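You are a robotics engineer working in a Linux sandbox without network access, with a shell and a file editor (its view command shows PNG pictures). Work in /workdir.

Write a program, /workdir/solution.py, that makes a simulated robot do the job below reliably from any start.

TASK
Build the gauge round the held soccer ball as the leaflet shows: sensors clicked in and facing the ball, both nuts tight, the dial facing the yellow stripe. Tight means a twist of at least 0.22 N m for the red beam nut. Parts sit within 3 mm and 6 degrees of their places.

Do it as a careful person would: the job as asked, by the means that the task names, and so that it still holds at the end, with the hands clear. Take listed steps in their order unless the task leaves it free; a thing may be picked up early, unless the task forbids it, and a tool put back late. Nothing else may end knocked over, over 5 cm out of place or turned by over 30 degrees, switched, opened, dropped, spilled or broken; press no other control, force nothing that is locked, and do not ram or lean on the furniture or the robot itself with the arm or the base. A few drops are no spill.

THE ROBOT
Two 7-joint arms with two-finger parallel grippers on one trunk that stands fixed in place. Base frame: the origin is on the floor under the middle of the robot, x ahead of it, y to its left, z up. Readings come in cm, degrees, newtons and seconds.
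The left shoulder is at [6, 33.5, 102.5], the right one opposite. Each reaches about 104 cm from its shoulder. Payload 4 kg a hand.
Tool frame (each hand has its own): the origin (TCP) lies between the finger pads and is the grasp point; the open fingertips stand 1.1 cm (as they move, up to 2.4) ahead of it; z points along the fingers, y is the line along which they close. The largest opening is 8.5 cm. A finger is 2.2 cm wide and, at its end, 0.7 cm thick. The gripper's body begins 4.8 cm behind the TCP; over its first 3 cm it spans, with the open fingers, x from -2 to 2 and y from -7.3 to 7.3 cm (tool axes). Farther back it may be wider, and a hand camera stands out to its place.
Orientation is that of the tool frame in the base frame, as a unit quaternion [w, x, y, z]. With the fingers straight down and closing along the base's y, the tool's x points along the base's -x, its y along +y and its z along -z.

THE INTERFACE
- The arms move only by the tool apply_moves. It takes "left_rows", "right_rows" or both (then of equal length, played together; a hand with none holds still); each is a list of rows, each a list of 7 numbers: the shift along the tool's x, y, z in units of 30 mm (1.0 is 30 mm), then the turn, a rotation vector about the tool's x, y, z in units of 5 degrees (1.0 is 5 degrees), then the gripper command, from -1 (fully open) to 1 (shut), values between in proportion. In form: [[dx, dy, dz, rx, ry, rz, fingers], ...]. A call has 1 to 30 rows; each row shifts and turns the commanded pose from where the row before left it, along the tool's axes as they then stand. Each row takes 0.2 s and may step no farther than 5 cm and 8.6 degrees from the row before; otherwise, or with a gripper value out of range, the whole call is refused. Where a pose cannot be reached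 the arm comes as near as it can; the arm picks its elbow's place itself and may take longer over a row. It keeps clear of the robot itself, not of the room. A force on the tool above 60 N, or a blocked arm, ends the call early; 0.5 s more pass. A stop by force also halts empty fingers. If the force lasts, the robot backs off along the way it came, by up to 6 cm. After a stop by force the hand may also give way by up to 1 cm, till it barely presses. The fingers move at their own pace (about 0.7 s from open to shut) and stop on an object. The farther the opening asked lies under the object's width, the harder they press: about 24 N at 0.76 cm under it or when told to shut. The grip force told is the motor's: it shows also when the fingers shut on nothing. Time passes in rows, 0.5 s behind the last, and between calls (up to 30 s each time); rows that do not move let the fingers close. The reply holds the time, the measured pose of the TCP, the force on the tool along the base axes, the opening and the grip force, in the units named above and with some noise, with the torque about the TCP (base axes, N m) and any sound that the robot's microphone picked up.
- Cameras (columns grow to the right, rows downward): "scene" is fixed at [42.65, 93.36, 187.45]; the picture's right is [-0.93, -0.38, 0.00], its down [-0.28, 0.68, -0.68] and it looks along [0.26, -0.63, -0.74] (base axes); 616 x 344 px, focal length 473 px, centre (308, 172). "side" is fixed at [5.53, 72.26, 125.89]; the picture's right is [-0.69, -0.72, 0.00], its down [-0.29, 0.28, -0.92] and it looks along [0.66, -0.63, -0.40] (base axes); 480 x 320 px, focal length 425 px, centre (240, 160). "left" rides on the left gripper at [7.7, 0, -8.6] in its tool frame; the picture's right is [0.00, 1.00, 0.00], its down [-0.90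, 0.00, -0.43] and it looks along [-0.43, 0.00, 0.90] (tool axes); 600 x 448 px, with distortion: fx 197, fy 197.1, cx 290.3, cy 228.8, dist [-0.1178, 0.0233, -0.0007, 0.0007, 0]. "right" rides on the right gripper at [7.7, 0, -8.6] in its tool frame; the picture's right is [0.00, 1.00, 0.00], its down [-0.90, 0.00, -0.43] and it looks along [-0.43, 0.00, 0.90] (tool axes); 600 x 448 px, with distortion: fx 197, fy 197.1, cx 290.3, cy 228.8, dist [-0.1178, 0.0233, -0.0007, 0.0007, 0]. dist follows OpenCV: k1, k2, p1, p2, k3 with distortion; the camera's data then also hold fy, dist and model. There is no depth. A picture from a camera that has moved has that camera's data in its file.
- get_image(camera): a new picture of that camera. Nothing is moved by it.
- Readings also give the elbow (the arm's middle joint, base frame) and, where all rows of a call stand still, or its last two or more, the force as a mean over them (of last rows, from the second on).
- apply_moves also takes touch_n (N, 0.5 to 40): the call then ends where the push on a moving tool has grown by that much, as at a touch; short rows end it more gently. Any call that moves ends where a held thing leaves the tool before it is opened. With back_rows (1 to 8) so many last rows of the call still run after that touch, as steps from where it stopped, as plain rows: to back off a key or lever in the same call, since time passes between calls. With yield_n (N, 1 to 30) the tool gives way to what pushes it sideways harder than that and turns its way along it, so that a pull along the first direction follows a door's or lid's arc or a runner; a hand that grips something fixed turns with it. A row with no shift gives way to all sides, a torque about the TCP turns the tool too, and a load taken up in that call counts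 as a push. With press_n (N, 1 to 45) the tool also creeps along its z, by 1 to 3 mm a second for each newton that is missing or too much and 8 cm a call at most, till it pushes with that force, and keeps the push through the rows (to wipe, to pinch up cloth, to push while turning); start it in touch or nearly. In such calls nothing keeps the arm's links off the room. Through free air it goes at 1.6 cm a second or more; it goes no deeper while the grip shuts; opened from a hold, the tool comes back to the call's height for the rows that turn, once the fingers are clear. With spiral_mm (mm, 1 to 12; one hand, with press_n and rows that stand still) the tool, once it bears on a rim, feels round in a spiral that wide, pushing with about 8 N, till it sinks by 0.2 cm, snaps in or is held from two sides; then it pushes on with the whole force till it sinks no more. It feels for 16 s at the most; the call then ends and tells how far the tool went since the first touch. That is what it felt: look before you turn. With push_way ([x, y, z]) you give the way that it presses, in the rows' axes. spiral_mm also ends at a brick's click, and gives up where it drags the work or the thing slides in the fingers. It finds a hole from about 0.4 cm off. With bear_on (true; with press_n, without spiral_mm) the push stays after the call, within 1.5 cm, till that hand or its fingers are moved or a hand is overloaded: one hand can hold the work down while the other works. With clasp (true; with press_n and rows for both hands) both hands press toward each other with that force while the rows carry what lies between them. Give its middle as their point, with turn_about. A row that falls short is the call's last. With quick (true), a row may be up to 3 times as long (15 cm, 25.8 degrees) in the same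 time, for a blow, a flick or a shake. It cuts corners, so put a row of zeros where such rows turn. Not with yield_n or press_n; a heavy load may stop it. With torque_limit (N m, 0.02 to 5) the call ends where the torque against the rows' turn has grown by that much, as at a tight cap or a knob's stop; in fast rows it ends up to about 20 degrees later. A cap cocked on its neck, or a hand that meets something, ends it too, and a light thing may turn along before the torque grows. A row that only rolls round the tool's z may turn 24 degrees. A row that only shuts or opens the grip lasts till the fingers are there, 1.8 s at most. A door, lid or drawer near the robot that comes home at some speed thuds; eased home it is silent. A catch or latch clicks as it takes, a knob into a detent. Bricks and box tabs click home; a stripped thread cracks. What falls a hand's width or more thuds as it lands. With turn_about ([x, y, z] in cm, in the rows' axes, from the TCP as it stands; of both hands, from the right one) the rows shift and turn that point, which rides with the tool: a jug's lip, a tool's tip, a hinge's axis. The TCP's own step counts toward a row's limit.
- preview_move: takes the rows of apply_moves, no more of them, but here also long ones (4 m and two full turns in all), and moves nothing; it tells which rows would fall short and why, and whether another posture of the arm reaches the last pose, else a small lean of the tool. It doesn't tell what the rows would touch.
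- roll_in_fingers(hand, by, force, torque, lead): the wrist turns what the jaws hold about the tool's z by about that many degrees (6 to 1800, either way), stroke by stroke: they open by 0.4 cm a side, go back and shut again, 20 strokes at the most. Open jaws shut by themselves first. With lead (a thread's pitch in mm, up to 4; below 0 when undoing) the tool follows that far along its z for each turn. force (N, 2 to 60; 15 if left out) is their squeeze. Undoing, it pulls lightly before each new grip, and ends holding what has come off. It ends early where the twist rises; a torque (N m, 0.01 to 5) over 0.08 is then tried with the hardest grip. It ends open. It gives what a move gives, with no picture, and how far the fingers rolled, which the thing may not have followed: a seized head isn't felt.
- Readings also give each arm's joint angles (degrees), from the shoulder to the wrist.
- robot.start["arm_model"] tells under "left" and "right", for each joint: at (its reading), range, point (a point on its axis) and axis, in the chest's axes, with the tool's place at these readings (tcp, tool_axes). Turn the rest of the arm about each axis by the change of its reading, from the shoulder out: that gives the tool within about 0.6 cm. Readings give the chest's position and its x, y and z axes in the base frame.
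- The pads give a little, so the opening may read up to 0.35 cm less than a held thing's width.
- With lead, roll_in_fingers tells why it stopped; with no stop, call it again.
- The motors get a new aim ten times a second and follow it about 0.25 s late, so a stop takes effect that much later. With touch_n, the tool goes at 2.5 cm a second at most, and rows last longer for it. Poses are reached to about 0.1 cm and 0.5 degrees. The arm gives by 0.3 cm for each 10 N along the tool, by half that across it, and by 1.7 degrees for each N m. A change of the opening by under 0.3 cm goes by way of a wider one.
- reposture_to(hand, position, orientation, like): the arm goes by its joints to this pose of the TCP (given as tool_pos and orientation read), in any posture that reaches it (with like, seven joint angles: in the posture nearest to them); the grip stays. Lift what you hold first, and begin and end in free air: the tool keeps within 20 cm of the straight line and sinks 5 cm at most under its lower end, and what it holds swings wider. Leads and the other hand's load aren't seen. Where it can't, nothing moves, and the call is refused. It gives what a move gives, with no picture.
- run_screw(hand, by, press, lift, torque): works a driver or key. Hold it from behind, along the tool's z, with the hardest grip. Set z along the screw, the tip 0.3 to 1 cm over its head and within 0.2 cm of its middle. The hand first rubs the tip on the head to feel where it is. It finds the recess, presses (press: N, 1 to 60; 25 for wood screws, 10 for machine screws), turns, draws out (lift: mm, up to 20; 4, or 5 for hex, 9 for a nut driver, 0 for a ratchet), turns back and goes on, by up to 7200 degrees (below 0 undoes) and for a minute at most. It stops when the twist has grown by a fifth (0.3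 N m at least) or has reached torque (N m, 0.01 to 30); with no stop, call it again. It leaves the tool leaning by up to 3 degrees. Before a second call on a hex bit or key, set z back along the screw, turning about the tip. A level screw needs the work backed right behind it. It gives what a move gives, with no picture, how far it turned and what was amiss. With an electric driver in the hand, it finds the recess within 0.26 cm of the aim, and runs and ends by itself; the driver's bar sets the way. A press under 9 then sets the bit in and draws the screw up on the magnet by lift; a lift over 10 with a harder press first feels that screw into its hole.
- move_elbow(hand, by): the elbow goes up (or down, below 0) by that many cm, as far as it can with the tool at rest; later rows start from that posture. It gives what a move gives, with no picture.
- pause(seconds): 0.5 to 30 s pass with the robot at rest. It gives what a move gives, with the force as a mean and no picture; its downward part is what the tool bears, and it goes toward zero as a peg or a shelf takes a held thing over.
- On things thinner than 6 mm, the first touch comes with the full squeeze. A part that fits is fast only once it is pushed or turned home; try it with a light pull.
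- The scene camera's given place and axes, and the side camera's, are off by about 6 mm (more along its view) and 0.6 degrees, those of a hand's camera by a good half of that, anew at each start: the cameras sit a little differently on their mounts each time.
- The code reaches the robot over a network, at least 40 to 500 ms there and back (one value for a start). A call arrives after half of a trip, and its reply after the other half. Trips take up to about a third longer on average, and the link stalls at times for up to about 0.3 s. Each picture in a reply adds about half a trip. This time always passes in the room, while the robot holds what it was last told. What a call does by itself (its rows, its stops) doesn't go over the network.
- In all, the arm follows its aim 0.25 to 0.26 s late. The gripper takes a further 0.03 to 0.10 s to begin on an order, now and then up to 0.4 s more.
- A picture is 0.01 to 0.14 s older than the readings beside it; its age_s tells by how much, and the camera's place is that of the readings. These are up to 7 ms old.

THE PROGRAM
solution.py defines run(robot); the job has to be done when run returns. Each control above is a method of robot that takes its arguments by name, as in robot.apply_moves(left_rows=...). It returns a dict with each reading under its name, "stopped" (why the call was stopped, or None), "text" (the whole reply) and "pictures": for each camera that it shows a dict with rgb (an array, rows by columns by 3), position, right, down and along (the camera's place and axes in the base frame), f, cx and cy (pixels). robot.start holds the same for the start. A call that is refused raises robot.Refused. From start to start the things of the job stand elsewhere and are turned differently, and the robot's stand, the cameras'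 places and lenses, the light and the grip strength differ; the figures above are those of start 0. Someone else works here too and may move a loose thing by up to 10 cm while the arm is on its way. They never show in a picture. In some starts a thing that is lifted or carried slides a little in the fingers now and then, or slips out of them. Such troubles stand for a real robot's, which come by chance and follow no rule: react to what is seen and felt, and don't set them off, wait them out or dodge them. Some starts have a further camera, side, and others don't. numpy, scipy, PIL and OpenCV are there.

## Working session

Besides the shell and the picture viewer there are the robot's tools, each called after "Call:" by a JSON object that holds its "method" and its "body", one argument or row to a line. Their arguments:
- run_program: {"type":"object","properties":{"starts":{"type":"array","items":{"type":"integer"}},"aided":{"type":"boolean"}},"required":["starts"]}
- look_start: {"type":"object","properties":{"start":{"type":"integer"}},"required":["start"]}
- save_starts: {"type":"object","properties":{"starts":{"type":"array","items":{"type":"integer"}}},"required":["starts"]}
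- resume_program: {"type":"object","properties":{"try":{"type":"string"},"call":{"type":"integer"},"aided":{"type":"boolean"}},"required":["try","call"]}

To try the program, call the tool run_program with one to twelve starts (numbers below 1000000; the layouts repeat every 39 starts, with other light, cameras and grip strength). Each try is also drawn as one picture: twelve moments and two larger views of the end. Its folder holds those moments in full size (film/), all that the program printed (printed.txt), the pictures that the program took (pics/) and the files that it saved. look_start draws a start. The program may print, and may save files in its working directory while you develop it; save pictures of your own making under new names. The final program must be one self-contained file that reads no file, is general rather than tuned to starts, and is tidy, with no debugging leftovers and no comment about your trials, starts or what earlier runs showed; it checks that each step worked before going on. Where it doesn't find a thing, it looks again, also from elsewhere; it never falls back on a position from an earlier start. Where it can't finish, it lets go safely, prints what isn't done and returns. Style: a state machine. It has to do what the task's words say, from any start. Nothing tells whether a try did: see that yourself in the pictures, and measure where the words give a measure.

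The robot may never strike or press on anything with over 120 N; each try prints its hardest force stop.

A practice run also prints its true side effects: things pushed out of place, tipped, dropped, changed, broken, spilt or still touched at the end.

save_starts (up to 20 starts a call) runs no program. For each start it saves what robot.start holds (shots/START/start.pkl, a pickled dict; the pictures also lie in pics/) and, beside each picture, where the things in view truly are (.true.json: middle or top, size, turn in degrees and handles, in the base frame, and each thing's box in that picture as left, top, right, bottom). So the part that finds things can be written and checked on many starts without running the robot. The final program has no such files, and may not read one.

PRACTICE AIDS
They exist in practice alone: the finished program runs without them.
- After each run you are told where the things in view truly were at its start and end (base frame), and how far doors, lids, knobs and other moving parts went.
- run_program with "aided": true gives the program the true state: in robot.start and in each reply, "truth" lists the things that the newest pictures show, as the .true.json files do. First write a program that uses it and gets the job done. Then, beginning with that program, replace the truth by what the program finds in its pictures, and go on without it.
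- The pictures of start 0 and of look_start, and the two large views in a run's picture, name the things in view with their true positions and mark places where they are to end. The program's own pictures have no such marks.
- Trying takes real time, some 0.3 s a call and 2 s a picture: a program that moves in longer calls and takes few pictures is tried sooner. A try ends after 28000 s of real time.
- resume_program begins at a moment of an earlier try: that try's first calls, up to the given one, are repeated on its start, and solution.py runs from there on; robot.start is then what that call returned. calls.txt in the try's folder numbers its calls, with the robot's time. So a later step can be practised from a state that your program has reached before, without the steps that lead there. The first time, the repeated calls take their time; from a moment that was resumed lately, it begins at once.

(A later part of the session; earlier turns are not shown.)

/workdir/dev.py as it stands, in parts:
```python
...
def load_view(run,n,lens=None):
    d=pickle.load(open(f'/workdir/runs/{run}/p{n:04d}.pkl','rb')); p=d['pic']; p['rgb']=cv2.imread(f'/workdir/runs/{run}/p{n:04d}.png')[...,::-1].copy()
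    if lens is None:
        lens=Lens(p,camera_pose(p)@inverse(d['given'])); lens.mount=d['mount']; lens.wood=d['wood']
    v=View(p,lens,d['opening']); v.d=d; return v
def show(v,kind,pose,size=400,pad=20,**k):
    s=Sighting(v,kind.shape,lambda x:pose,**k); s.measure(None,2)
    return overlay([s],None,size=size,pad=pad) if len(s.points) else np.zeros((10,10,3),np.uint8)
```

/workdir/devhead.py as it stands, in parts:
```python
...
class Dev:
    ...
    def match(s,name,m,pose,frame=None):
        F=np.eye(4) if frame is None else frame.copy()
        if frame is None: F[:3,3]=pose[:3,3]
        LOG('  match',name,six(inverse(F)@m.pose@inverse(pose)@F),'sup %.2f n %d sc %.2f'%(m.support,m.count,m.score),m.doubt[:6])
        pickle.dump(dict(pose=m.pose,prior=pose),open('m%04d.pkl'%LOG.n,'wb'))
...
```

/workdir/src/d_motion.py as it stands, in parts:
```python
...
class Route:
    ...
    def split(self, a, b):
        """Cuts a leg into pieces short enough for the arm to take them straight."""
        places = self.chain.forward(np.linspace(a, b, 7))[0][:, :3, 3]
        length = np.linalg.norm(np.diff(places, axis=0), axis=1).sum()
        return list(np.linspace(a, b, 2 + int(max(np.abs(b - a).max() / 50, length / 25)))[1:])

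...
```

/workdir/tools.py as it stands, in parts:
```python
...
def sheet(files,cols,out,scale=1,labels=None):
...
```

Call:
{"method": "run_program", "body": {
  "starts": [0,1,2,3]
}}

```text
start 0: the program ran to its end; ended at 232 s after 81 calls; force stops 0; side effects: frame post1 is still touched; picture: runs/011_start0/film.png
truly, at the start (base frame, cm): profile post middle [73.0, 17.1, 75.5], turned -82.0 degrees; square spacer middle [83.0, -36.9, 77.0], turned -119.0 degrees; sensor carrier middle [68.0, -40.7, 75.3], turned -87.0 degrees; profile post middle [69.0, 26.9, 75.5], turned -89.0 degrees; square spacer middle [81.5, -43.5, 77.0], turned -100.0 degrees; sensor carrier middle [70.0, -55.1, 75.3], turned -115.0 degrees; gauge beam middle [72.7, 34.2, 74.8], turned 4.0 degrees; gauge bush middle [58.8, -3.8, 75.2], turned -112.0 degrees; dial gauge middle [57.2, -49.9, 80.4], turned -94.0 degrees; distance sensor middle [58.1, -37.8, 79.3], turned -94.0 degrees; red beam nut middle [54.3, 12.2, 74.9], turned -88.0 degrees; distance sensor middle [57.7, -43.3, 79.3], turned -94.0 degrees; red beam nut middle [55.6, -29.2, 74.9], turned -75.0 degrees; soccer ball middle [71.8, -9.8, 90.1], turned 150.0 degrees
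truly, at the end (base frame, cm): profile post middle [71.8, -27.3, 90.5], turned -90.0 degrees; square spacer middle [83.0, -36.9, 77.0], turned -119.0 degrees; sensor carrier middle [68.0, -40.7, 75.3], turned -87.0 degrees; profile post middle [71.8, 7.6, 90.5], turned -90.0 degrees; square spacer middle [81.5, -43.5, 77.0], turned -100.0 degrees; sensor carrier middle [70.0, -55.1, 75.3], turned -115.0 degrees; gauge beam middle [72.7, 34.2, 74.8], turned 4.0 degrees; gauge bush middle [58.8, -3.8, 75.2], turned -112.0 degrees; dial gauge middle [57.2, -49.9, 80.4], turned -94.0 degrees; distance sensor middle [58.1, -37.8, 79.3], turned -94.0 degrees; red beam nut middle [54.3, 12.2, 74.9], turned -88.0 degrees; distance sensor middle [57.7, -43.3, 79.3], turned -94.0 degrees; red beam nut middle [55.6, -29.2, 74.9], turned -75.0 degrees; soccer ball middle [71.8, -9.8, 90.1], turned 150.0 degrees; gauge block middle [57.7, -43.8, 76.1], turned -94.0 degrees; leaflet middle [105.0, 25.5, 87.3], turned -92.0 degrees
left post: it does not go into its place

start 1: the program ran to its end; ended at 598 s after 240 calls; force stops 0; side effects: frame carrier0 is still touched; picture: runs/011_start1/film.png
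truly, at the start (base frame, cm): profile post middle [71.8, 17.3, 75.5], turned -83.0 degrees; square spacer middle [84.4, -35.1, 77.0], turned -103.0 degrees; sensor carrier middle [64.2, -37.4, 75.3], turned -90.0 degrees; profile post middle [70.9, 23.9, 75.5], turned -90.0 degrees; square spacer middle [70.2, -41.5, 77.0], turned -92.0 degrees; sensor carrier middle [69.1, -54.5, 75.3], turned -102.0 degrees; gauge beam middle [75.9, 30.3, 74.8], turned -2.0 degrees; gauge bush middle [55.4, -8.0, 75.2], turned -106.0 degrees; dial gauge middle [56.5, -49.3, 80.4], turned -93.0 degrees; distance sensor middle [57.0, -37.2, 79.3], turned -93.0 degrees; red beam nut middle [58.7, 10.1, 74.9], turned -84.0 degrees; distance sensor middle [56.8, -42.7, 79.3], turned -93.0 degrees; red beam nut middle [58.5, -29.2, 74.9], turned -73.0 degrees; soccer ball middle [71.8, -9.8, 90.1], turned 150.0 degrees; gauge block middle [56.7, -43.2, 76.1], turned -93.0 degrees
truly, at the end (base frame, cm): profile post middle [71.8, -27.3, 90.5], turned -90.0 degrees; square spacer middle [71.8, 7.6, 83.2], turned -90.0 degrees; sensor carrier middle [71.7, 5.3, 104.3], turned -90.0 degrees; profile post middle [71.7, 7.7, 90.5], turned -90.0 degrees; square spacer middle [71.8, -27.4, 83.2], turned -90.0 degrees; sensor carrier middle [71.8, -25.5, 87.5], turned 90.0 degrees; gauge beam middle [75.9, 30.3, 74.8], turned -2.0 degrees; gauge bush middle [55.4, -8.0, 75.2], turned -106.0 degrees; dial gauge middle [56.5, -49.3, 80.4], turned -93.0 degrees; distance sensor middle [57.0, -37.2, 79.3], turned -93.0 degrees; red beam nut middle [58.7, 10.1, 74.9], turned -84.0 degrees; distance sensor middle [56.8, -42.7, 79.3], turned -93.0 degrees; red beam nut middle [58.5, -29.2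, 74.9], turned -73.0 degrees; soccer ball middle [71.8, -9.8, 90.1], turned 150.0 degrees; gauge block middle [56.7, -43.2, 76.1], turned -93.0 degrees; leaflet middle [107.2, 23.3, 87.3], turned -90.0 degrees
left carrier: it does not go into its place

start 2: the program ran to its end; ended at 293 s after 99 calls; force stops 0; side effects: frame spacer1 is still touched; picture: runs/011_start2/film.png
truly, at the start (base frame, cm): profile post middle [73.9, 16.7, 75.5], turned -100.0 degrees; square spacer middle [87.7, -32.1, 77.0], turned -96.0 degrees; sensor carrier middle [68.1, -38.5, 75.3], turned -84.0 degrees; profile post middle [69.6, 26.0, 75.5], turned -95.0 degrees; square spacer middle [86.1, -40.3, 77.0], turned -113.0 degrees; sensor carrier middle [74.4, -54.0, 75.3], turned -80.0 degrees; gauge beam middle [72.0, 35.9, 74.8], turned -3.0 degrees; gauge bush middle [59.4, 3.1, 75.2], turned -105.0 degrees; dial gauge middle [56.3, -54.7, 80.4], turned -94.0 degrees; distance sensor middle [57.0, -42.7, 79.3], turned -94.0 degrees; red beam nut middle [58.3, 9.2, 74.9], turned -90.0 degrees; distance sensor middle [56.7, -48.2, 79.3], turned -94.0 degrees; red beam nut middle [58.0, -31.9, 74.9], turned -126.0 degrees; soccer ball middle [71.8, -9.8, 90.1], turned 150.0 degrees
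truly, at the end (base frame, cm): profile post middle [71.8, -27.3, 90.5], turned -90.0 degrees; square spacer middle [87.7, -32.1, 77.0], turned -96.0 degrees; sensor carrier middle [68.1, -38.5, 75.3], turned -84.0 degrees; profile post middle [71.8, 7.7, 90.5], turned -91.0 degrees; square spacer middle [68.2, -47.1, 77.3], turned -150.0 degrees; sensor carrier middle [74.4, -54.0, 75.3], turned -80.0 degrees; gauge beam middle [72.0, 35.9, 74.8], turned -3.0 degrees; gauge bush middle [59.4, 3.1, 75.2], turned -105.0 degrees; dial gauge middle [56.3, -54.7, 80.4], turned -94.0 degrees; distance sensor middle [57.0, -42.7, 79.3], turned -94.0 degrees; red beam nut middle [58.3, 9.2, 74.9], turned -90.0 degrees; distance sensor middle [56.7, -48.2, 79.3], turned -94.0 degrees; red beam nut middle [58.0, -31.9, 74.9], turned -126.0 degrees; gauge block middle [56.7, -48.7, 76.1], turned -94.0 degrees; soccer ball middle [71.8, -9.8, 90.1], turned 150.0 degrees
right spacer: it does not go into its place

start 3: the program ran to its end; ended at 246 s after 113 calls; force stops 0; side effects: none; picture: runs/011_start3/film.png
truly, at the start (base frame, cm): profile post middle [74.6, 19.1, 75.5], turned -86.0 degrees; square spacer middle [80.2, -34.3, 77.0], turned -60.0 degrees; sensor carrier middle [67.0, -38.3, 75.3], turned -93.0 degrees; profile post middle [73.1, 24.9, 75.5], turned -90.0 degrees; square spacer middle [87.7, -34.0, 77.0], turned -121.0 degrees; sensor carrier middle [66.3, -49.9, 75.3], turned -90.0 degrees; gauge beam middle [76.9, 32.2, 74.8], turned -4.0 degrees; gauge bush middle [56.3, 3.7, 75.2], turned -108.0 degrees; dial gauge middle [58.1, -48.2, 80.4], turned -84.0 degrees; distance sensor middle [56.8, -36.2, 79.3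], turned -84.0 degrees; red beam nut middle [56.2, 11.0, 74.9], turned -111.0 degrees; distance sensor middle [57.4, -41.7, 79.3], turned -84.0 degrees; red beam nut middle [58.3, -28.8, 74.9], turned -90.0 degrees; soccer ball middle [71.8, -9.8, 90.1], turned 150.0 degrees; gauge block middle [57.4, -42.2, 76.1], turned -84.0 degrees
truly, at the end (base frame, cm): profile post middle [71.8, -27.3, 90.5], turned -90.0 degrees; sensor carrier middle [67.0, -38.3, 75.3], turned -93.0 degrees; profile post middle [71.8, 7.7, 90.5], turned -90.0 degrees; square spacer middle [115.9, -34.2, 76.0], turned -14.0 degrees; sensor carrier middle [66.3, -49.9, 75.3], turned -90.0 degrees; gauge beam middle [76.9, 32.2, 74.8], turned -4.0 degrees; gauge bush middle [56.3, 3.7, 75.2], turned -108.0 degrees; dial gauge middle [58.1, -48.2, 80.4], turned -84.0 degrees; distance sensor middle [56.8, -36.2, 79.3], turned -84.0 degrees; red beam nut middle [56.2, 11.0, 74.9], turned -111.0 degrees; distance sensor middle [57.4, -41.7, 79.3], turned -84.0 degrees; red beam nut middle [58.3, -28.8, 74.9], turned -90.0 degrees; soccer ball middle [71.8, -9.8, 90.1], turned 150.0 degrees
left spacer: stopped (right hand): the held thing left the tool; the commanded pose is now the measured one
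```

```bash
cd /workdir; grep -vE "repos|picture|^==" runs/011_start0/log.txt | tail -n 90 | cut -c1-260
```

```text
calib [-0.19  0.06 -0.    0.    0.   -0.1   0.06  0.22 -0.09  0.03  0.04 -0.14 -0.26 -0.04  0.2  -0.25  0.2  -0.08] [0.01 0.01 0.04 0.02 0.02 0.04 0.04 0.06 0.05 0.09 0.06 0.04 0.05 0.04 0.06 0.06 0.06 0.05] 0.87 [71.86 -9.81 75.2 ][0. 0. 0.]
plan True left 2.76 p[71.7 16.9 76.9] yaw-19 pitch0 camup 4.80 -> p[ 70.5 -27.3  89.2] yaw0 pitch90 camup 4.80
  #28 t71.1 l apply1  p[70.07 18.11 92.23] F[0.02, 0.2, 0.02] T[-0.05, 0.02, 0.0] w4.81/0.1  
  match approach [-0.09 -0.13 -0.  ][-0.   0.   0.1] sup 0.54 n 97 sc 0.72 [0.041 0.018 0.02  0.1   0.1   0.088]
  #33 t82.2 l apply1  p[71.67 16.89 84.97] F[0.2, -0.8, 0.9] T[0.0, 0.03, -0.02] w4.81/0.1  
  #34 t86.3 l apply5 {'touch_n': 6} p[71.68 16.87 76.9 ] F[0.3, 0.1, 0.9] T[0.0, 0.0, 0.02] w4.81/0.0  
  match between [ 0.45  0.22 -0.02][-0.2  0.  -0.2] sup 0.51 n 44 sc 0.69 [0.693 0.097 0.02  0.1   0.1   0.097]
  #36 t88.3 l apply1  p[71.68 16.89 76.98] F[-0.05, 0.38, 0.19] T[-0.01, 0.12, -0.06] w2.96/24.5  
  #37 t90.4 l apply6  p[71.7  16.94 81.87] F[0.1, -0.4, -3.0] T[0.0, 0.02, 0.01] w2.96/24.0  
  refused [ 49.627  54.016  -5.062  38.266 -64.9   -29.694  64.252]
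  match hold [0.01 0.05 0.33][-0.   0.4  0.2] sup 0.99 n 71 sc 0.30 [0.3   0.01  0.064 0.3   0.471 0.074]
  #48 t115.3 l apply1  p[ 70.47 -27.41  95.7 ] F[-0.2, -0.2, -3.0] T[0.04, -0.03, -0.05] w2.96/23.5  
  #49 t118.7 l apply7 {'touch_n': 6} p[ 70.5  -27.29  90.89] F[-0.6, -0.1, -1.4] T[-0.22, 0.04, -0.13] w2.96/23.1 stopped in row 7 (left hand): the force on the tool changed by as much as was asked; cp now lies on the row's line, as far along as the tool got 
height 1.63
  #50 t122.2 l apply3 {'press_n': 12, 'spiral_mm': 4} p[ 70.38 -27.33  89.19] F[-2.02, 0.13, 2.24] T[-0.03, -0.01, 0.03] w2.96/23.9 stopped in row 3 (left hand): it sank and bears again, or is held from two sides; cp is now the measured one the left tool went 
height -0.04
  #51 t123.3 l apply1 {'touch_n': 6} p[ 70.45 -27.4   89.2 ] F[-0.8, 0.3, 3.4] T[-0.07, -0.23, -0.02] w2.96/23.6  
height -0.04
  #52 t125.5 l apply1  p[ 70.44 -27.38  89.17] F[-0.16, 0.06, 0.24] T[-0.04, -0.01, -0.01] w4.77/0.1  
  #53 t127.3 l apply5  p[ 62.4  -27.55  89.11] F[0.7, -0.8, -0.8] T[-0.05, 0.01, 0.04] w4.77/0.0  
  match inspect [ 0.07  0.02 -0.2 ][-0.1  0.  -0.8] sup 0.99 n 146 sc 0.37 [0.101 0.03  0.053 0.084 0.49  1.151]
plan True left 2.71 p[65.7 26.8 76.9] yaw-123 pitch0 camdown 4.80 -> p[70.5  7.7 87.2] yaw0 pitch90 camup 4.80
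  #55 t131.8 l apply1  p[ 62.44 -27.55  88.96] F[-0.01, -0.15, 0.05] T[0.01, -0.03, -0.02] w4.77/0.1  
  match approach [ 1.27 -0.02 -0.05][-0.1 -0.1  0.3] sup 0.65 n 91 sc 0.70 [0.118 0.014 0.02  0.1   0.1   0.087]
  #63 t149.5 l apply1  p[66.97 26.91 84.83] F[0.2, 1.3, 0.4] T[-0.01, 0.0, 0.0] w4.77/0.1  
  #64 t153.6 l apply4 {'touch_n': 6} p[67.04 27.01 76.85] F[0.0, 0.3, 0.1] T[0.0, -0.01, -0.04] w4.77/0.1  
  match between [0.01 0.09 0.03][-0.4  0.  -0.2] sup 0.44 n 37 sc 0.66 [0.7   0.021 0.02  0.1   0.1   0.148]
  #66 t155.9 l apply1  p[67.06 27.01 76.86] F[0.02, -0.03, 0.21] T[-0.01, 0.24, -0.02] w2.97/23.5  
  #67 t157.9 l apply6  p[66.96 26.88 81.88] F[-0.4, 0.1, -2.9] T[0.01, 0.05, 0.02] w2.97/23.4  
  match hold [-0.    0.05  0.25][-0.   0.1  0.2] sup 0.99 n 69 sc 0.38 [0.3   0.01  0.064 0.3   0.466 0.074]
  #74 t173.5 l apply1  p[70.28  7.75 93.81] F[-0.2, -0.5, -2.4] T[-0.02, 0.01, 0.03] w2.97/23.7  
  #75 t176.9 l apply7 {'touch_n': 6} p[70.36  7.7  88.5 ] F[1.4, -0.9, -0.6] T[-0.06, -0.11, -0.04] w2.97/23.7 stopped in row 7 (left hand): the force on the tool changed by as much as was asked; cp now lies on the row's line, as far along as the tool got 
height 1.24
  #76 t194.4 l apply3 {'press_n': 12, 'spiral_mm': 4} p[70.41  7.56 88.47] F[0.26, 0.17, 5.5] T[-0.01, -0.15, 0.23] w2.97/23.3  the left tool went since the first touch: [0.05, -0.13, -0.02]
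height 1.19
  #77 t195.8 l apply2 {'touch_n': 6} p[70.42  7.58 88.45] F[1.0, -0.3, 0.5] T[-0.07, -0.07, -0.01] w2.97/23.6 stopped in row 2 (left hand): the force on the tool changed by as much as was asked; cp now lies on the row's line, as far along as the tool got 
height 1.19
  #78 t213.2 l apply3 {'press_n': 12, 'spiral_mm': 4} p[70.6   7.8  88.37] F[-0.16, 0.57, 5.51] T[-0.37, -0.08, 0.12] w2.97/23.8  the left tool went since the first touch: [0.17, 0.21, -0.07]
height 1.11
  #79 t214.6 l apply2 {'touch_n': 6} p[70.58  7.78 88.36] F[0.1, -1.5, 1.9] T[0.07, -0.04, -0.01] w2.97/23.7 stopped in row 2 (left hand): the force on the tool changed by as much as was asked; cp now lies on the row's line, as far along as the tool got 
height 1.11
  #80 t232.0 l apply3 {'press_n': 12, 'spiral_mm': 4} p[70.53  7.58 88.29] F[-0.14, -0.17, 5.47] T[-0.06, -0.18, 0.07] w2.97/23.6  the left tool went since the first touch: [-0.04, -0.18, -0.1]
height 1.09
SETBACK it does not go into its place
```

```bash
cd /workdir; cat > lg.py <<'E'
import sys,re
# lg.py run [from call] [to call] [all]
f=sys.argv[1]; a=int(sys.argv[2]) if len(sys.argv)>2 else 0; b=int(sys.argv[3]) if len(sys.argv)>3 else 1e9; n=0
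for l in open(f'/workdir/runs/{f}/log.txt'):
    m=re.match(r'\s+#(\d+)',l)
    if m: n=int(m[1])
    if n<a or n>b: continue
    if len(sys.argv)<5 and ((' repos ' in l and 'stopped' not in l) or ' picture ' in l or l.startswith('==')): continue
    l=l.rstrip().replace("the force on the tool changed by as much as was asked; cp now lies on the row's line, as far along as the tool got",'TOUCH').replace('stopped in ','').replace(' (left hand)','').replace(' (right hand)','').replace('; cp is now the measured one','').replace("'",'').replace(', ',' ')
    print(re.sub(r' +',' ',l)[:230])
E
python3 lg.py 011_start3 78; echo; python3 lg.py 011_start2 78; echo;  python3 lg.py 011_start1 76 | grep -vE "apply1 p|apply[0-9]+ p"
```

```text
 match approach [0.1 0. 0. ][-0. 0. -0.8] sup 0.84 n 110 sc 0.75 [0.053 0.034 0.017 0.098 0.099 0.727]
 #85 t182.5 r apply1 p[ 74.62 -37.53 84.5 ] F[-0.6 -0.1 0.6] T[0.03 -0.01 0.02] w5.81/0.0
 #86 t186.3 r apply4 {touch_n: 6} p[ 79.99 -34.43 79.35] F[0.0 0.6 0.6] T[0.01 0.02 0.03] w5.84/0.0
 match between [-0.07 -0.07 0.02][ 0. 0. -1.4] sup 0.85 n 56 sc 0.70 [0.055 0.102 0.012 0.096 0.098 3.748]
 #88 t188.5 r apply1 p[ 79.96 -34.45 79.32] F[0.0 0.01 0.15] T[-0.01 -0.01 0.01] w4.02/30.4
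 #89 t190.1 r apply5 p[ 79.99 -34.45 84.48] F[0.3 -0.3 -0.4] T[0.01 -0.01 -0.01] w4.02/30.3
 match hold [-0.02 0.02 -0.15][-0. -1.2 0.1] sup 0.97 n 60 sc 0.75 [0.052 0.015 0.104 0.276 1.625 0.245]
 #94 t198.9 r apply1 p[ 71.56 -27.41 112.51] F[-0.1 -0.3 -1.0] T[0.0 -0.02 0.02] w4.02/30.5
 #95 t210.7 r apply28 {touch_n: 6} p[ 71.54 -27.41 85.58] F[-1.0 1.7 1.3] T[0.04 -0.07 -0.04] w4.02/30.4 row 28: TOUCH
height 0.16
 #96 t211.7 r apply1 p[ 71.54 -27.58 85.53] F[-0.23 0.55 0.45] T[-0.01 -0.01 -0.02] w5.78/0.1
 #97 t213.1 r apply4 p[ 65.4 -27.43 90.67] F[0.4 0.5 0.5] T[-0.03 0.01 0.0] w5.78/0.1
 match inspect [-0.03 -0.03 -0.03][ 0. 0.3 -0.1] sup 0.79 n 77 sc 0.62 [0.115 0.024 0.033 0.52 0.708 0.744]
plan True right 3.47 p[ 87.5 -34.4 79.4] yaw59 pitch50 camdown 5.80 -> p[71.4 7.7 85.6] yaw-0 pitch50 camdown 5.80
 #99 t216.1 r apply1 p[ 65.44 -27.41 90.65] F[0.12 0.33 0.15] T[-0.02 0.02 -0.03] w5.78/0.2
 match approach [ 0.06 -0.06 -0. ][-0. 0. -0.8] sup 0.88 n 113 sc 0.79 [0.034 0.048 0.017 0.099 0.098 0.849]
 #108 t235.1 r apply1 p[ 84.26 -39.61 84.48] F[0.2 -0.1 0.6] T[0.0 -0.01 -0.01] w5.78/0.1
 #109 t238.9 r apply4 {touch_n: 6} p[ 87.5 -34.47 79.41] F[0.1 -0.8 0.4] T[-0.01 -0.02 -0.03] w5.78/0.0
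 match between [-0.08 -0.04 0.03][-0. 0. 1.8] sup 0.86 n 57 sc 0.61 [0.132 0.061 0.014 0.098 0.096 4.836]
 #111 t241.1 r apply1 p[ 87.52 -34.51 79.5 ] F[-0.12 0.15 -0.03] T[0.0 0.0 0.0] w3.97/30.5
 #112 t242.7 r apply5 p[ 87.55 -34.44 84.45] F[0.7 -0.1 -0.7] T[-0.01 -0.01 -0.04] w3.97/30.1
 #113 t245.6 r repos p[ 99.67 -17.14 103.18] F[-0.3 0.3 0.9] T[0.02 -0.02 -0.01] w0.01/22.9 stopped: the held thing left the tool heard: thud
SETBACK stopped: the held thing left the tool; the commanded pose is now the measured one

 #80 t210.5 r apply1 p[ 42.02 -44.98 108. ] F[0.04 0.03 -0.35] T[-0.03 0.01 0.0] w5.83/0.1
 match approach [-0.04 0.08 0. ][-0. 0. -0.1] sup 0.97 n 89 sc 0.81 [0.016 0.017 0.02 0.1 0.1 0.639]
 #86 t223.0 r apply1 p[ 83.36 -39. 86.87] F[-0.2 -0.1 0.1] T[-0.03 0.01 0.01] w5.83/0.1
 #87 t226.9 r apply4 {touch_n: 6} p[ 85.88 -40.08 79.37] F[0.3 -0.4 0.0] T[0.0 0.03 0.05] w5.83/0.0
 match between [-0.04 -0.07 0.01][ 0. -0. 0.1] sup 0.97 n 128 sc 0.51 [0.011 0.011 0.018 0.097 0.095 0.486]
 #89 t229.4 r apply1 p[ 85.86 -40.09 79.37] F[-0.1 -0.03 -0.06] T[0.01 0.0 0.04] w3.96/40.8
 #90 t231.3 r apply6 p[ 85.9 -40.1 84.33] F[0.0 0.1 -1.4] T[-0.01 0.0 0.03] w3.96/40.4
 match hold [ 0.14 -0.02 -0.24][ 0.1 -9.2 0.5] sup 0.76 n 83 sc 0.46 [0.04 0.016 0.052 0.286 0.251 0.253]
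 #93 t236.3 r apply2 p[ 67.91 -46.78 84.05] F[-0.3 0.0 0.2] T[0.02 0.01 0.0] w3.96/40.3
 #94 t239.1 r apply6 {touch_n: 6} p[ 67.86 -46.75 79.58] F[0.0 -0.5 1.0] T[0.01 -0.03 -0.04] w3.96/40.8 row 6: TOUCH
height 0.49
 #95 t256.4 r apply3 {press_n: 12 spiral_mm: 4} p[ 67.86 -46.63 79.59] F[-0.25 -0.02 7.56] T[0.05 -0.01 0.01] w3.96/40.5 the right tool went since the first touch: [-0.04 0.11 0.0]
height 0.50
 #96 t257.6 r apply1 {touch_n: 6} p[ 67.87 -46.51 79.57] F[-0.2 -0.3 2.3] T[0.03 0.03 -0.01] w3.96/40.1 row 1: TOUCH
height 0.48
 #97 t274.8 r apply3 {press_n: 12 spiral_mm: 4} p[ 67.76 -46.53 79.56] F[-0.17 -0.28 7.51] T[0.08 0.04 0.05] w3.96/40.5 the right tool went since the first touch: [-0.12 -0.06 -0.01]
height 0.47
 #98 t276.0 r apply1 {touch_n: 6} p[ 67.8 -46.56 79.56] F[-0.3 -0.3 1.5] T[-0.01 -0.02 -0.02] w3.96/41.4 row 1: TOUCH
height 0.47
 #99 t293.3 r apply3 {press_n: 12 spiral_mm: 4} p[ 67.78 -46.45 79.56] F[-0.19 0.17 7.46] T[-0.06 0.05 -0.01] w3.96/40.2 the right tool went since the first touch: [-0.04 0.12 0.0]
height 0.47
SETBACK it does not go into its place

 match approach [-0.14 -0.14 0. ][-0. -0. 0.5] sup 0.99 n 144 sc 0.77 [0.024 0.017 0.02 0.098 0.099 0.653]
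 #84 t194.6 r apply5 {touch_n: 6} p[ 67.89 -41.48 80.96] F[-0.7 -0.9 0.3] T[-0.01 -0.01 0.0] w5.83/0.1
 match between [ 0.02 -0.02 0. ][-0. -0. -0.4] sup 0.97 n 128 sc 0.65 [0.013 0.011 0.019 0.097 0.096 0.553]
 match hold [0.1 0. 0.14][-0.1 -2.8 -0. ] sup 0.92 n 110 sc 0.65 [0.041 0.017 0.058 0.247 0.299 0.234]
 #93 t221.2 r apply28 {touch_n: 6} p[ 69.38 -27.41 87.23] F[0.1 0.4 4.1] T[0.0 0.03 0.01] w4.0/31.7
height 0.10
 match inspect [-0.07 -0.01 -0.06][ 0.3 -0.4 -0.3] sup 0.92 n 84 sc 0.19 [0.072 0.032 0.136 0.535 0.879 1.017]
plan False right 5.02 p[ 84.3 -35.1 81.9] yaw-13 pitch20 camup 5.80 -> p[56.9 2. 81.9] yaw-0 pitch20 camup 5.80
 match approach [-0.16 -0.14 0. ][0. 0. 0.3] sup 1.00 n 92 sc 0.80 [0.022 0.022 0.02 0.1 0.1 0.822]
 #103 t243.6 r apply5 {touch_n: 6} p[ 84.13 -35.31 81.94] F[0.1 0.2 -0.9] T[-0.05 -0.03 -0.02] w5.81/0.1
 match between [-0. -0. 0.01][-0. -0. -0.4] sup 0.89 n 117 sc 0.55 [0.016 0.014 0.019 0.098 0.097 0.66 ]
 match hold [0.16 0.03 0.41][-0.5 -7.7 0.4] sup 0.62 n 71 sc 0.70 [0.069 0.017 0.074 0.283 0.481 0.277]
 #114 t264.9 r apply6 {touch_n: 6} p[56.66 1.94 82.18] F[0.0 -0.1 -0.2] T[0.04 -0.02 0.0] w4.0/32.1 row 6: TOUCH
height -0.05
 match inspect [ 0.74 -0.21 0.15][-0.2 -1.5 2.5] sup 0.96 n 88 sc 0.79 [0.052 0.051 0.122 0.966 0.966 0.679]
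plan True right 2.42 p[57.2 1.8 79.6] yaw2 pitch52 camdown 5.80 -> p[71.3 7.6 85.6] yaw0 pitch50 camdown 5.80
 match approach [-0.13 0.16 -0. ][-0. 0. -0.2] sup 0.72 n 104 sc 0.65 [0.054 0.025 0.017 0.098 0.099 0.889]
 #123 t284.7 r apply5 {touch_n: 6} p[57.08 1.99 79.54] F[0.2 0.2 -0.5] T[0.0 -0.03 0.02] w5.79/0.1
 match between [-0.01 0.03 -0.01][-0. -0. 0.6] sup 1.00 n 66 sc 0.69 [0.037 0.055 0.014 0.096 0.099 1.963]
 match hold [0.08 0.03 0.07][ 0. -0.9 0. ] sup 0.98 n 60 sc 0.77 [0.048 0.015 0.1 0.279 1.368 0.244]
 #132 t308.9 r apply28 {touch_n: 6} p[71.37 7.76 91.32] F[-1.9 -0.6 -2.7] T[0.01 -0.36 -0.04] w3.99/31.2 row 23: TOUCH
height 5.63
 #133 t315.3 r apply3 {press_n: 12 spiral_mm: 4} p[71.25 7.71 85.85] F[-0.66 -0.57 3.47] T[0.03 -0.16 -0.01] w3.99/31.8 row 3: it sank and bears again or is held from two sides the right tool went since the first touch: [-0.12 -0.
height 0.16
 #134 t316.7 r apply1 {touch_n: 6} p[71.29 7.72 85.86] F[-0.9 -0.5 0.2] T[0.02 -0.14 -0.06] w3.99/31.4 row 1: TOUCH
height 0.17
 match inspect [-0.15 0.17 0.06][-0.5 0.6 -0.1] sup 0.76 n 85 sc 0.66 [0.076 0.027 0.041 0.526 0.772 0.826]
plan False right 2.34 p[ 69.5 -52.6 77.4] yaw-102 pitch10 camdown 6.20 -> p[ 55.6 -18.2 77.4] yaw-30 pitch10 camdown 6.20
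 match approach [-0.01 -0.05 0. ][-0. 0. 0.2] sup 0.94 n 169 sc 0.71 [0.014 0.023 0.019 0.099 0.1 0.306]
 #147 t345.9 r apply5 {touch_n: 6} p[ 69.42 -52.49 77.31] F[0.4 -0.8 -0.3] T[-0.01 -0.01 -0.01] w6.16/0.1
 match between [-0. -0.02 -0. ][-0.2 -0.2 0.1] sup 0.89 n 160 sc 0.65 [0.011 0.024 0.018 0.097 0.099 0.224]
 match hold [-0.01 0.01 0.08][-0.2 -1.3 -0.3] sup 0.76 n 122 sc 0.45 [0.032 0.015 0.052 0.274 0.305 0.195]
 #156 t362.4 r apply6 {touch_n: 6} p[ 55.48 -18.13 77.35] F[-0.6 -1.2 3.5] T[-0.17 -0.2 0.0] w4.43/31.9
height -0.03
 match inspect [-0.1 0.01 -0. ][-0.3 -0.4 -0.5] sup 0.92 n 165 sc 0.72 [0.044 0.03 0.073 0.718 0.589 0.321]
plan True right 4.24 p[ 55.3 -18.1 76.5] yaw-30 pitch61 camdown 6.20 -> p[ 71.8 -27.9 88.6] yaw90 pitch60 camdown 6.20
 match approach [ 0.4 -0.13 0.01][-0. -0. -0.5] sup 0.77 n 85 sc 0.49 [0.11 0.061 0.016 0.099 0.098 0.441]
 #166 t383.4 r apply5 {touch_n: 6} p[ 55.77 -18.18 76.46] F[-0.6 0.0 0.5] T[0.01 0.05 0.0] w6.2/0.0
 match between [-0.6 0.06 0.01][ 0. 0. -7.3] sup 0.46 n 22 sc 0.25 [0.133 0.104 0.019 0.1 0.1 2.83 ]
 match hold [ 0.19 0. -0.32][ 0.1 1.5 -0.2] sup 0.94 n 102 sc 0.67 [0.039 0.021 0.055 0.273 0.198 0.223]
 #178 t419.1 r apply22 {touch_n: 6} p[ 71.87 -27.32 88.72] F[-0.1 -1.1 0.5] T[-0.04 0.01 0.04] w4.41/31.6 row 22: TOUCH
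height 0.06
 match inspect [-0.08 0.05 0.08][-0.7 0. 0.2] sup 0.88 n 58 sc 0.00 [0.053 0.106 0.029 0.646 0.582 0.966]
plan False right 4.21 p[ 64.2 -35.6 76.8] yaw-90 pitch0 camup 4.80 -> p[56.3 0.8 76.8] yaw60 pitch0 camup 6.20
 match approach [-0.12 0. -0. ][-0. -0. 0.2] sup 0.94 n 175 sc 0.67 [0.012 0.019 0.019 0.1 0.099 0.29 ]
 #192 t454.6 r apply5 {touch_n: 6} p[ 64.05 -35.53 76.92] F[-0.1 0.6 -1.1] T[-0.02 0.01 0.0] w4.85/0.0
 match between [-0.02 0.03 0.01][0. 0. 0.2] sup 0.73 n 136 sc 0.54 [0.01 0.018 0.017 0.099 0.099 0.201]
 match hold [-0. 0.01 0.03][-0. -0.7 -0.1] sup 0.75 n 126 sc 0.71 [0.02 0.014 0.031 0.272 0.456 0.208]
 #203 t475.9 r apply6 {touch_n: 6} p[56.31 0.67 76.99] F[0.3 -0.1 0.7] T[-0.02 0.0 -0.02] w4.4/31.5 row 6: TOUCH
height 0.04
 match inspect [ 0.04 -0.17 0.07][-0.3 -0.2 0.5] sup 0.92 n 172 sc 0.76 [0.02 0.023 0.061 0.671 0.715 0.288]
plan True left 2.89 p[56. -0. 76.7] yaw60 pitch60 camup 6.20 -> p[71.7 8.3 88.8] yaw-90 pitch60 camup 6.20
 refused [ 95.193 43.686 80.35 81.056 -84.579 -20.969 43.109]
 match approach [-0.13 -0.06 -0.01][-0. 0. -0.] sup 0.91 n 163 sc 0.72 [0.016 0.021 0.019 0.099 0.099 0.3 ]
 #221 t514.0 l apply5 {touch_n: 6} p[56. -0.22 76.81] F[-1.3 0.3 0.3] T[0.01 -0.04 -0.01] w6.24/0.1
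 match between [-0. 0.04 -0.01][-0. 0. -0.3] sup 0.79 n 143 sc 0.65 [0.011 0.013 0.018 0.098 0.099 0.238]
 refused [ 15.417 53.991 2.674 42.243 -79.26 41.666 84.85 ]
 match hold [ 0.08 -0.07 0.27][ 0.5 0.1 -0.2] sup 0.92 n 134 sc 0.09 [0.042 0.013 0.039 0.234 0.438 0.264]
 #233 t543.4 l apply22 {touch_n: 6} p[ 71.88 8.23 105.82] F[-0.1 0.6 1.4] T[0.06 -0.01 0.0] w4.41/31.4 row 6: TOUCH
height 16.89
 #234 t560.8 l apply3 {press_n: 12 spiral_mm: 4} p[ 71.72 8.21 105.82] F[-0.21 0.52 7.31] T[0.09 0.1 0.02] w4.41/31.5 the left tool went since the first touch: [-0.13 -0.04 0.02]
height 16.89
 #235 t562.2 l apply18 {touch_n: 6} p[ 71.8 8.08 105.78] F[0.8 -0.7 0.5] T[0.04 0.01 -0.01] w4.41/31.5 row 2: TOUCH
height 16.85
 #236 t579.5 l apply3 {press_n: 12 spiral_mm: 4} p[ 71.71 8.02 105.77] F[-0.22 0.42 7.31] T[0.11 0.11 -0.02] w4.41/30.9 the left tool went since the first touch: [-0.08 0.04 0.0]
height 16.84
 #237 t580.9 l apply18 {touch_n: 6} p[ 71.7 8.08 105.79] F[0.4 -0.8 1.0] T[0.02 -0.01 -0.03] w4.41/31.3 row 2: TOUCH
height 16.86
 #238 t598.3 l apply3 {press_n: 12 spiral_mm: 4} p[ 71.69 8.13 105.78] F[-0.14 0.15 7.36] T[0.12 0.02 0.02] w4.41/31.0 the left tool went since the first touch: [-0.08 0.03 0.0]
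height 16.85
SETBACK it does not go into its place
```

View /workdir/runs/011_start3/film.png

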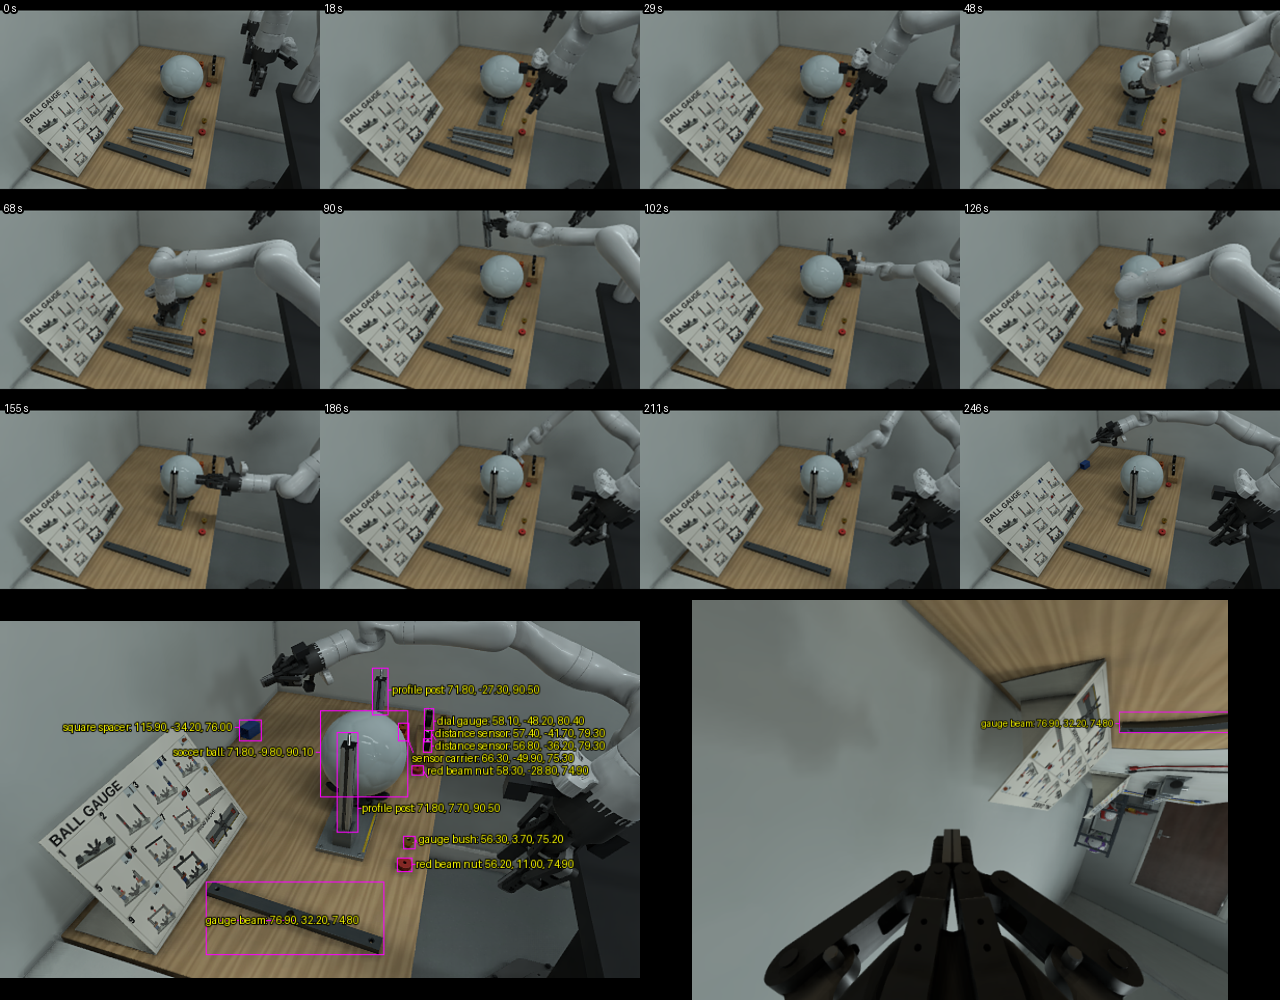

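```bash
cd /workdir; cat > sm.py <<'E'
# sm.py out run:n[:kind] ... : overlays of logged matches
import sys
from dev import *
ims=[];labs=[]
for a in sys.argv[2:]:
    run,n,*k=a.split(':'); n=int(n); v=load_view(run,n)
    K=globals()[(k[0] if k else v.d['tag'].split('/')[0].split()[-1]).upper()]
    m=pickle.load(open(f'runs/{run}/m{n:04d}.pkl','rb'))
    ims.append(show(v,K,m['pose'],size=420,pad=45)); labs.append(a+' '+v.d['tag'])
sheet(ims,min(3,len(ims)),sys.argv[1],labels=labs)
E
ls runs/011_start1/m0* | tail -n 22 | tr '\n' ' '; python3 sm.py o.png 011_start2:92 011_start1:112 011_start1:231 011_start1:165 011_start1:176 011_start0:47 2>&1 | tail -n 3; grep -B1 "match hold" runs/011_start[012]/log.txt | grep picture
```

```text
runs/011_start1/m0104.pkl runs/011_start1/m0112.pkl runs/011_start1/m0117.pkl runs/011_start1/m0121.pkl runs/011_start1/m0124.pkl runs/011_start1/m0130.pkl runs/011_start1/m0137.pkl runs/011_start1/m0145.pkl runs/011_start1/m0148.pkl runs/011_start1/m0154.pkl runs/011_start1/m0159.pkl runs/011_start1/m0164.pkl runs/011_start1/m0167.pkl runs/011_start1/m0176.pkl runs/011_start1/m0181.pkl runs/011_start1/m0190.pkl runs/011_start1/m0193.pkl runs/011_start1/m0201.pkl runs/011_start1/m0206.pkl runs/011_start1/m0219.pkl runs/011_start1/m0222.pkl runs/011_start1/m0231.pkl     d=pickle.load(open(f'/workdir/runs/{run}/p{n:04d}.pkl','rb')); p=d['pic']; p['rgb']=cv2.imread(f'/workdir/runs/{run}/p{n:04d}.png')[...,::-1].copy()
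                  ~~~~^^^^^^^^^^^^^^^^^^^^^^^^^^^^^^^^^^^^^^^^^^
FileNotFoundError: [Errno 2] No such file or directory: '/workdir/runs/011_start1/p0165.pkl'
runs/011_start0/log.txt-  #47 picture left
runs/011_start0/log.txt-  #73 picture left
runs/011_start1/log.txt-  #45 picture left
runs/011_start1/log.txt-  #68 picture left
runs/011_start1/log.txt-  #91 picture right
runs/011_start1/log.txt-  #112 picture right
runs/011_start1/log.txt-  #130 picture right
runs/011_start1/log.txt-  #154 picture right
runs/011_start1/log.txt-  #176 picture right
runs/011_start1/log.txt-  #201 picture right
runs/011_start1/log.txt-  #231 picture left
runs/011_start2/log.txt-  #42 picture left
runs/011_start2/log.txt-  #66 picture left
runs/011_start2/log.txt-  #92 picture right
```

```bash
cd /workdir; python3 sm.py o.png 011_start2:92 011_start1:112 011_start1:231 011_start1:164 011_start1:176 011_start0:47 2>&1 | tail -n 3
```

```text
(no output)
```

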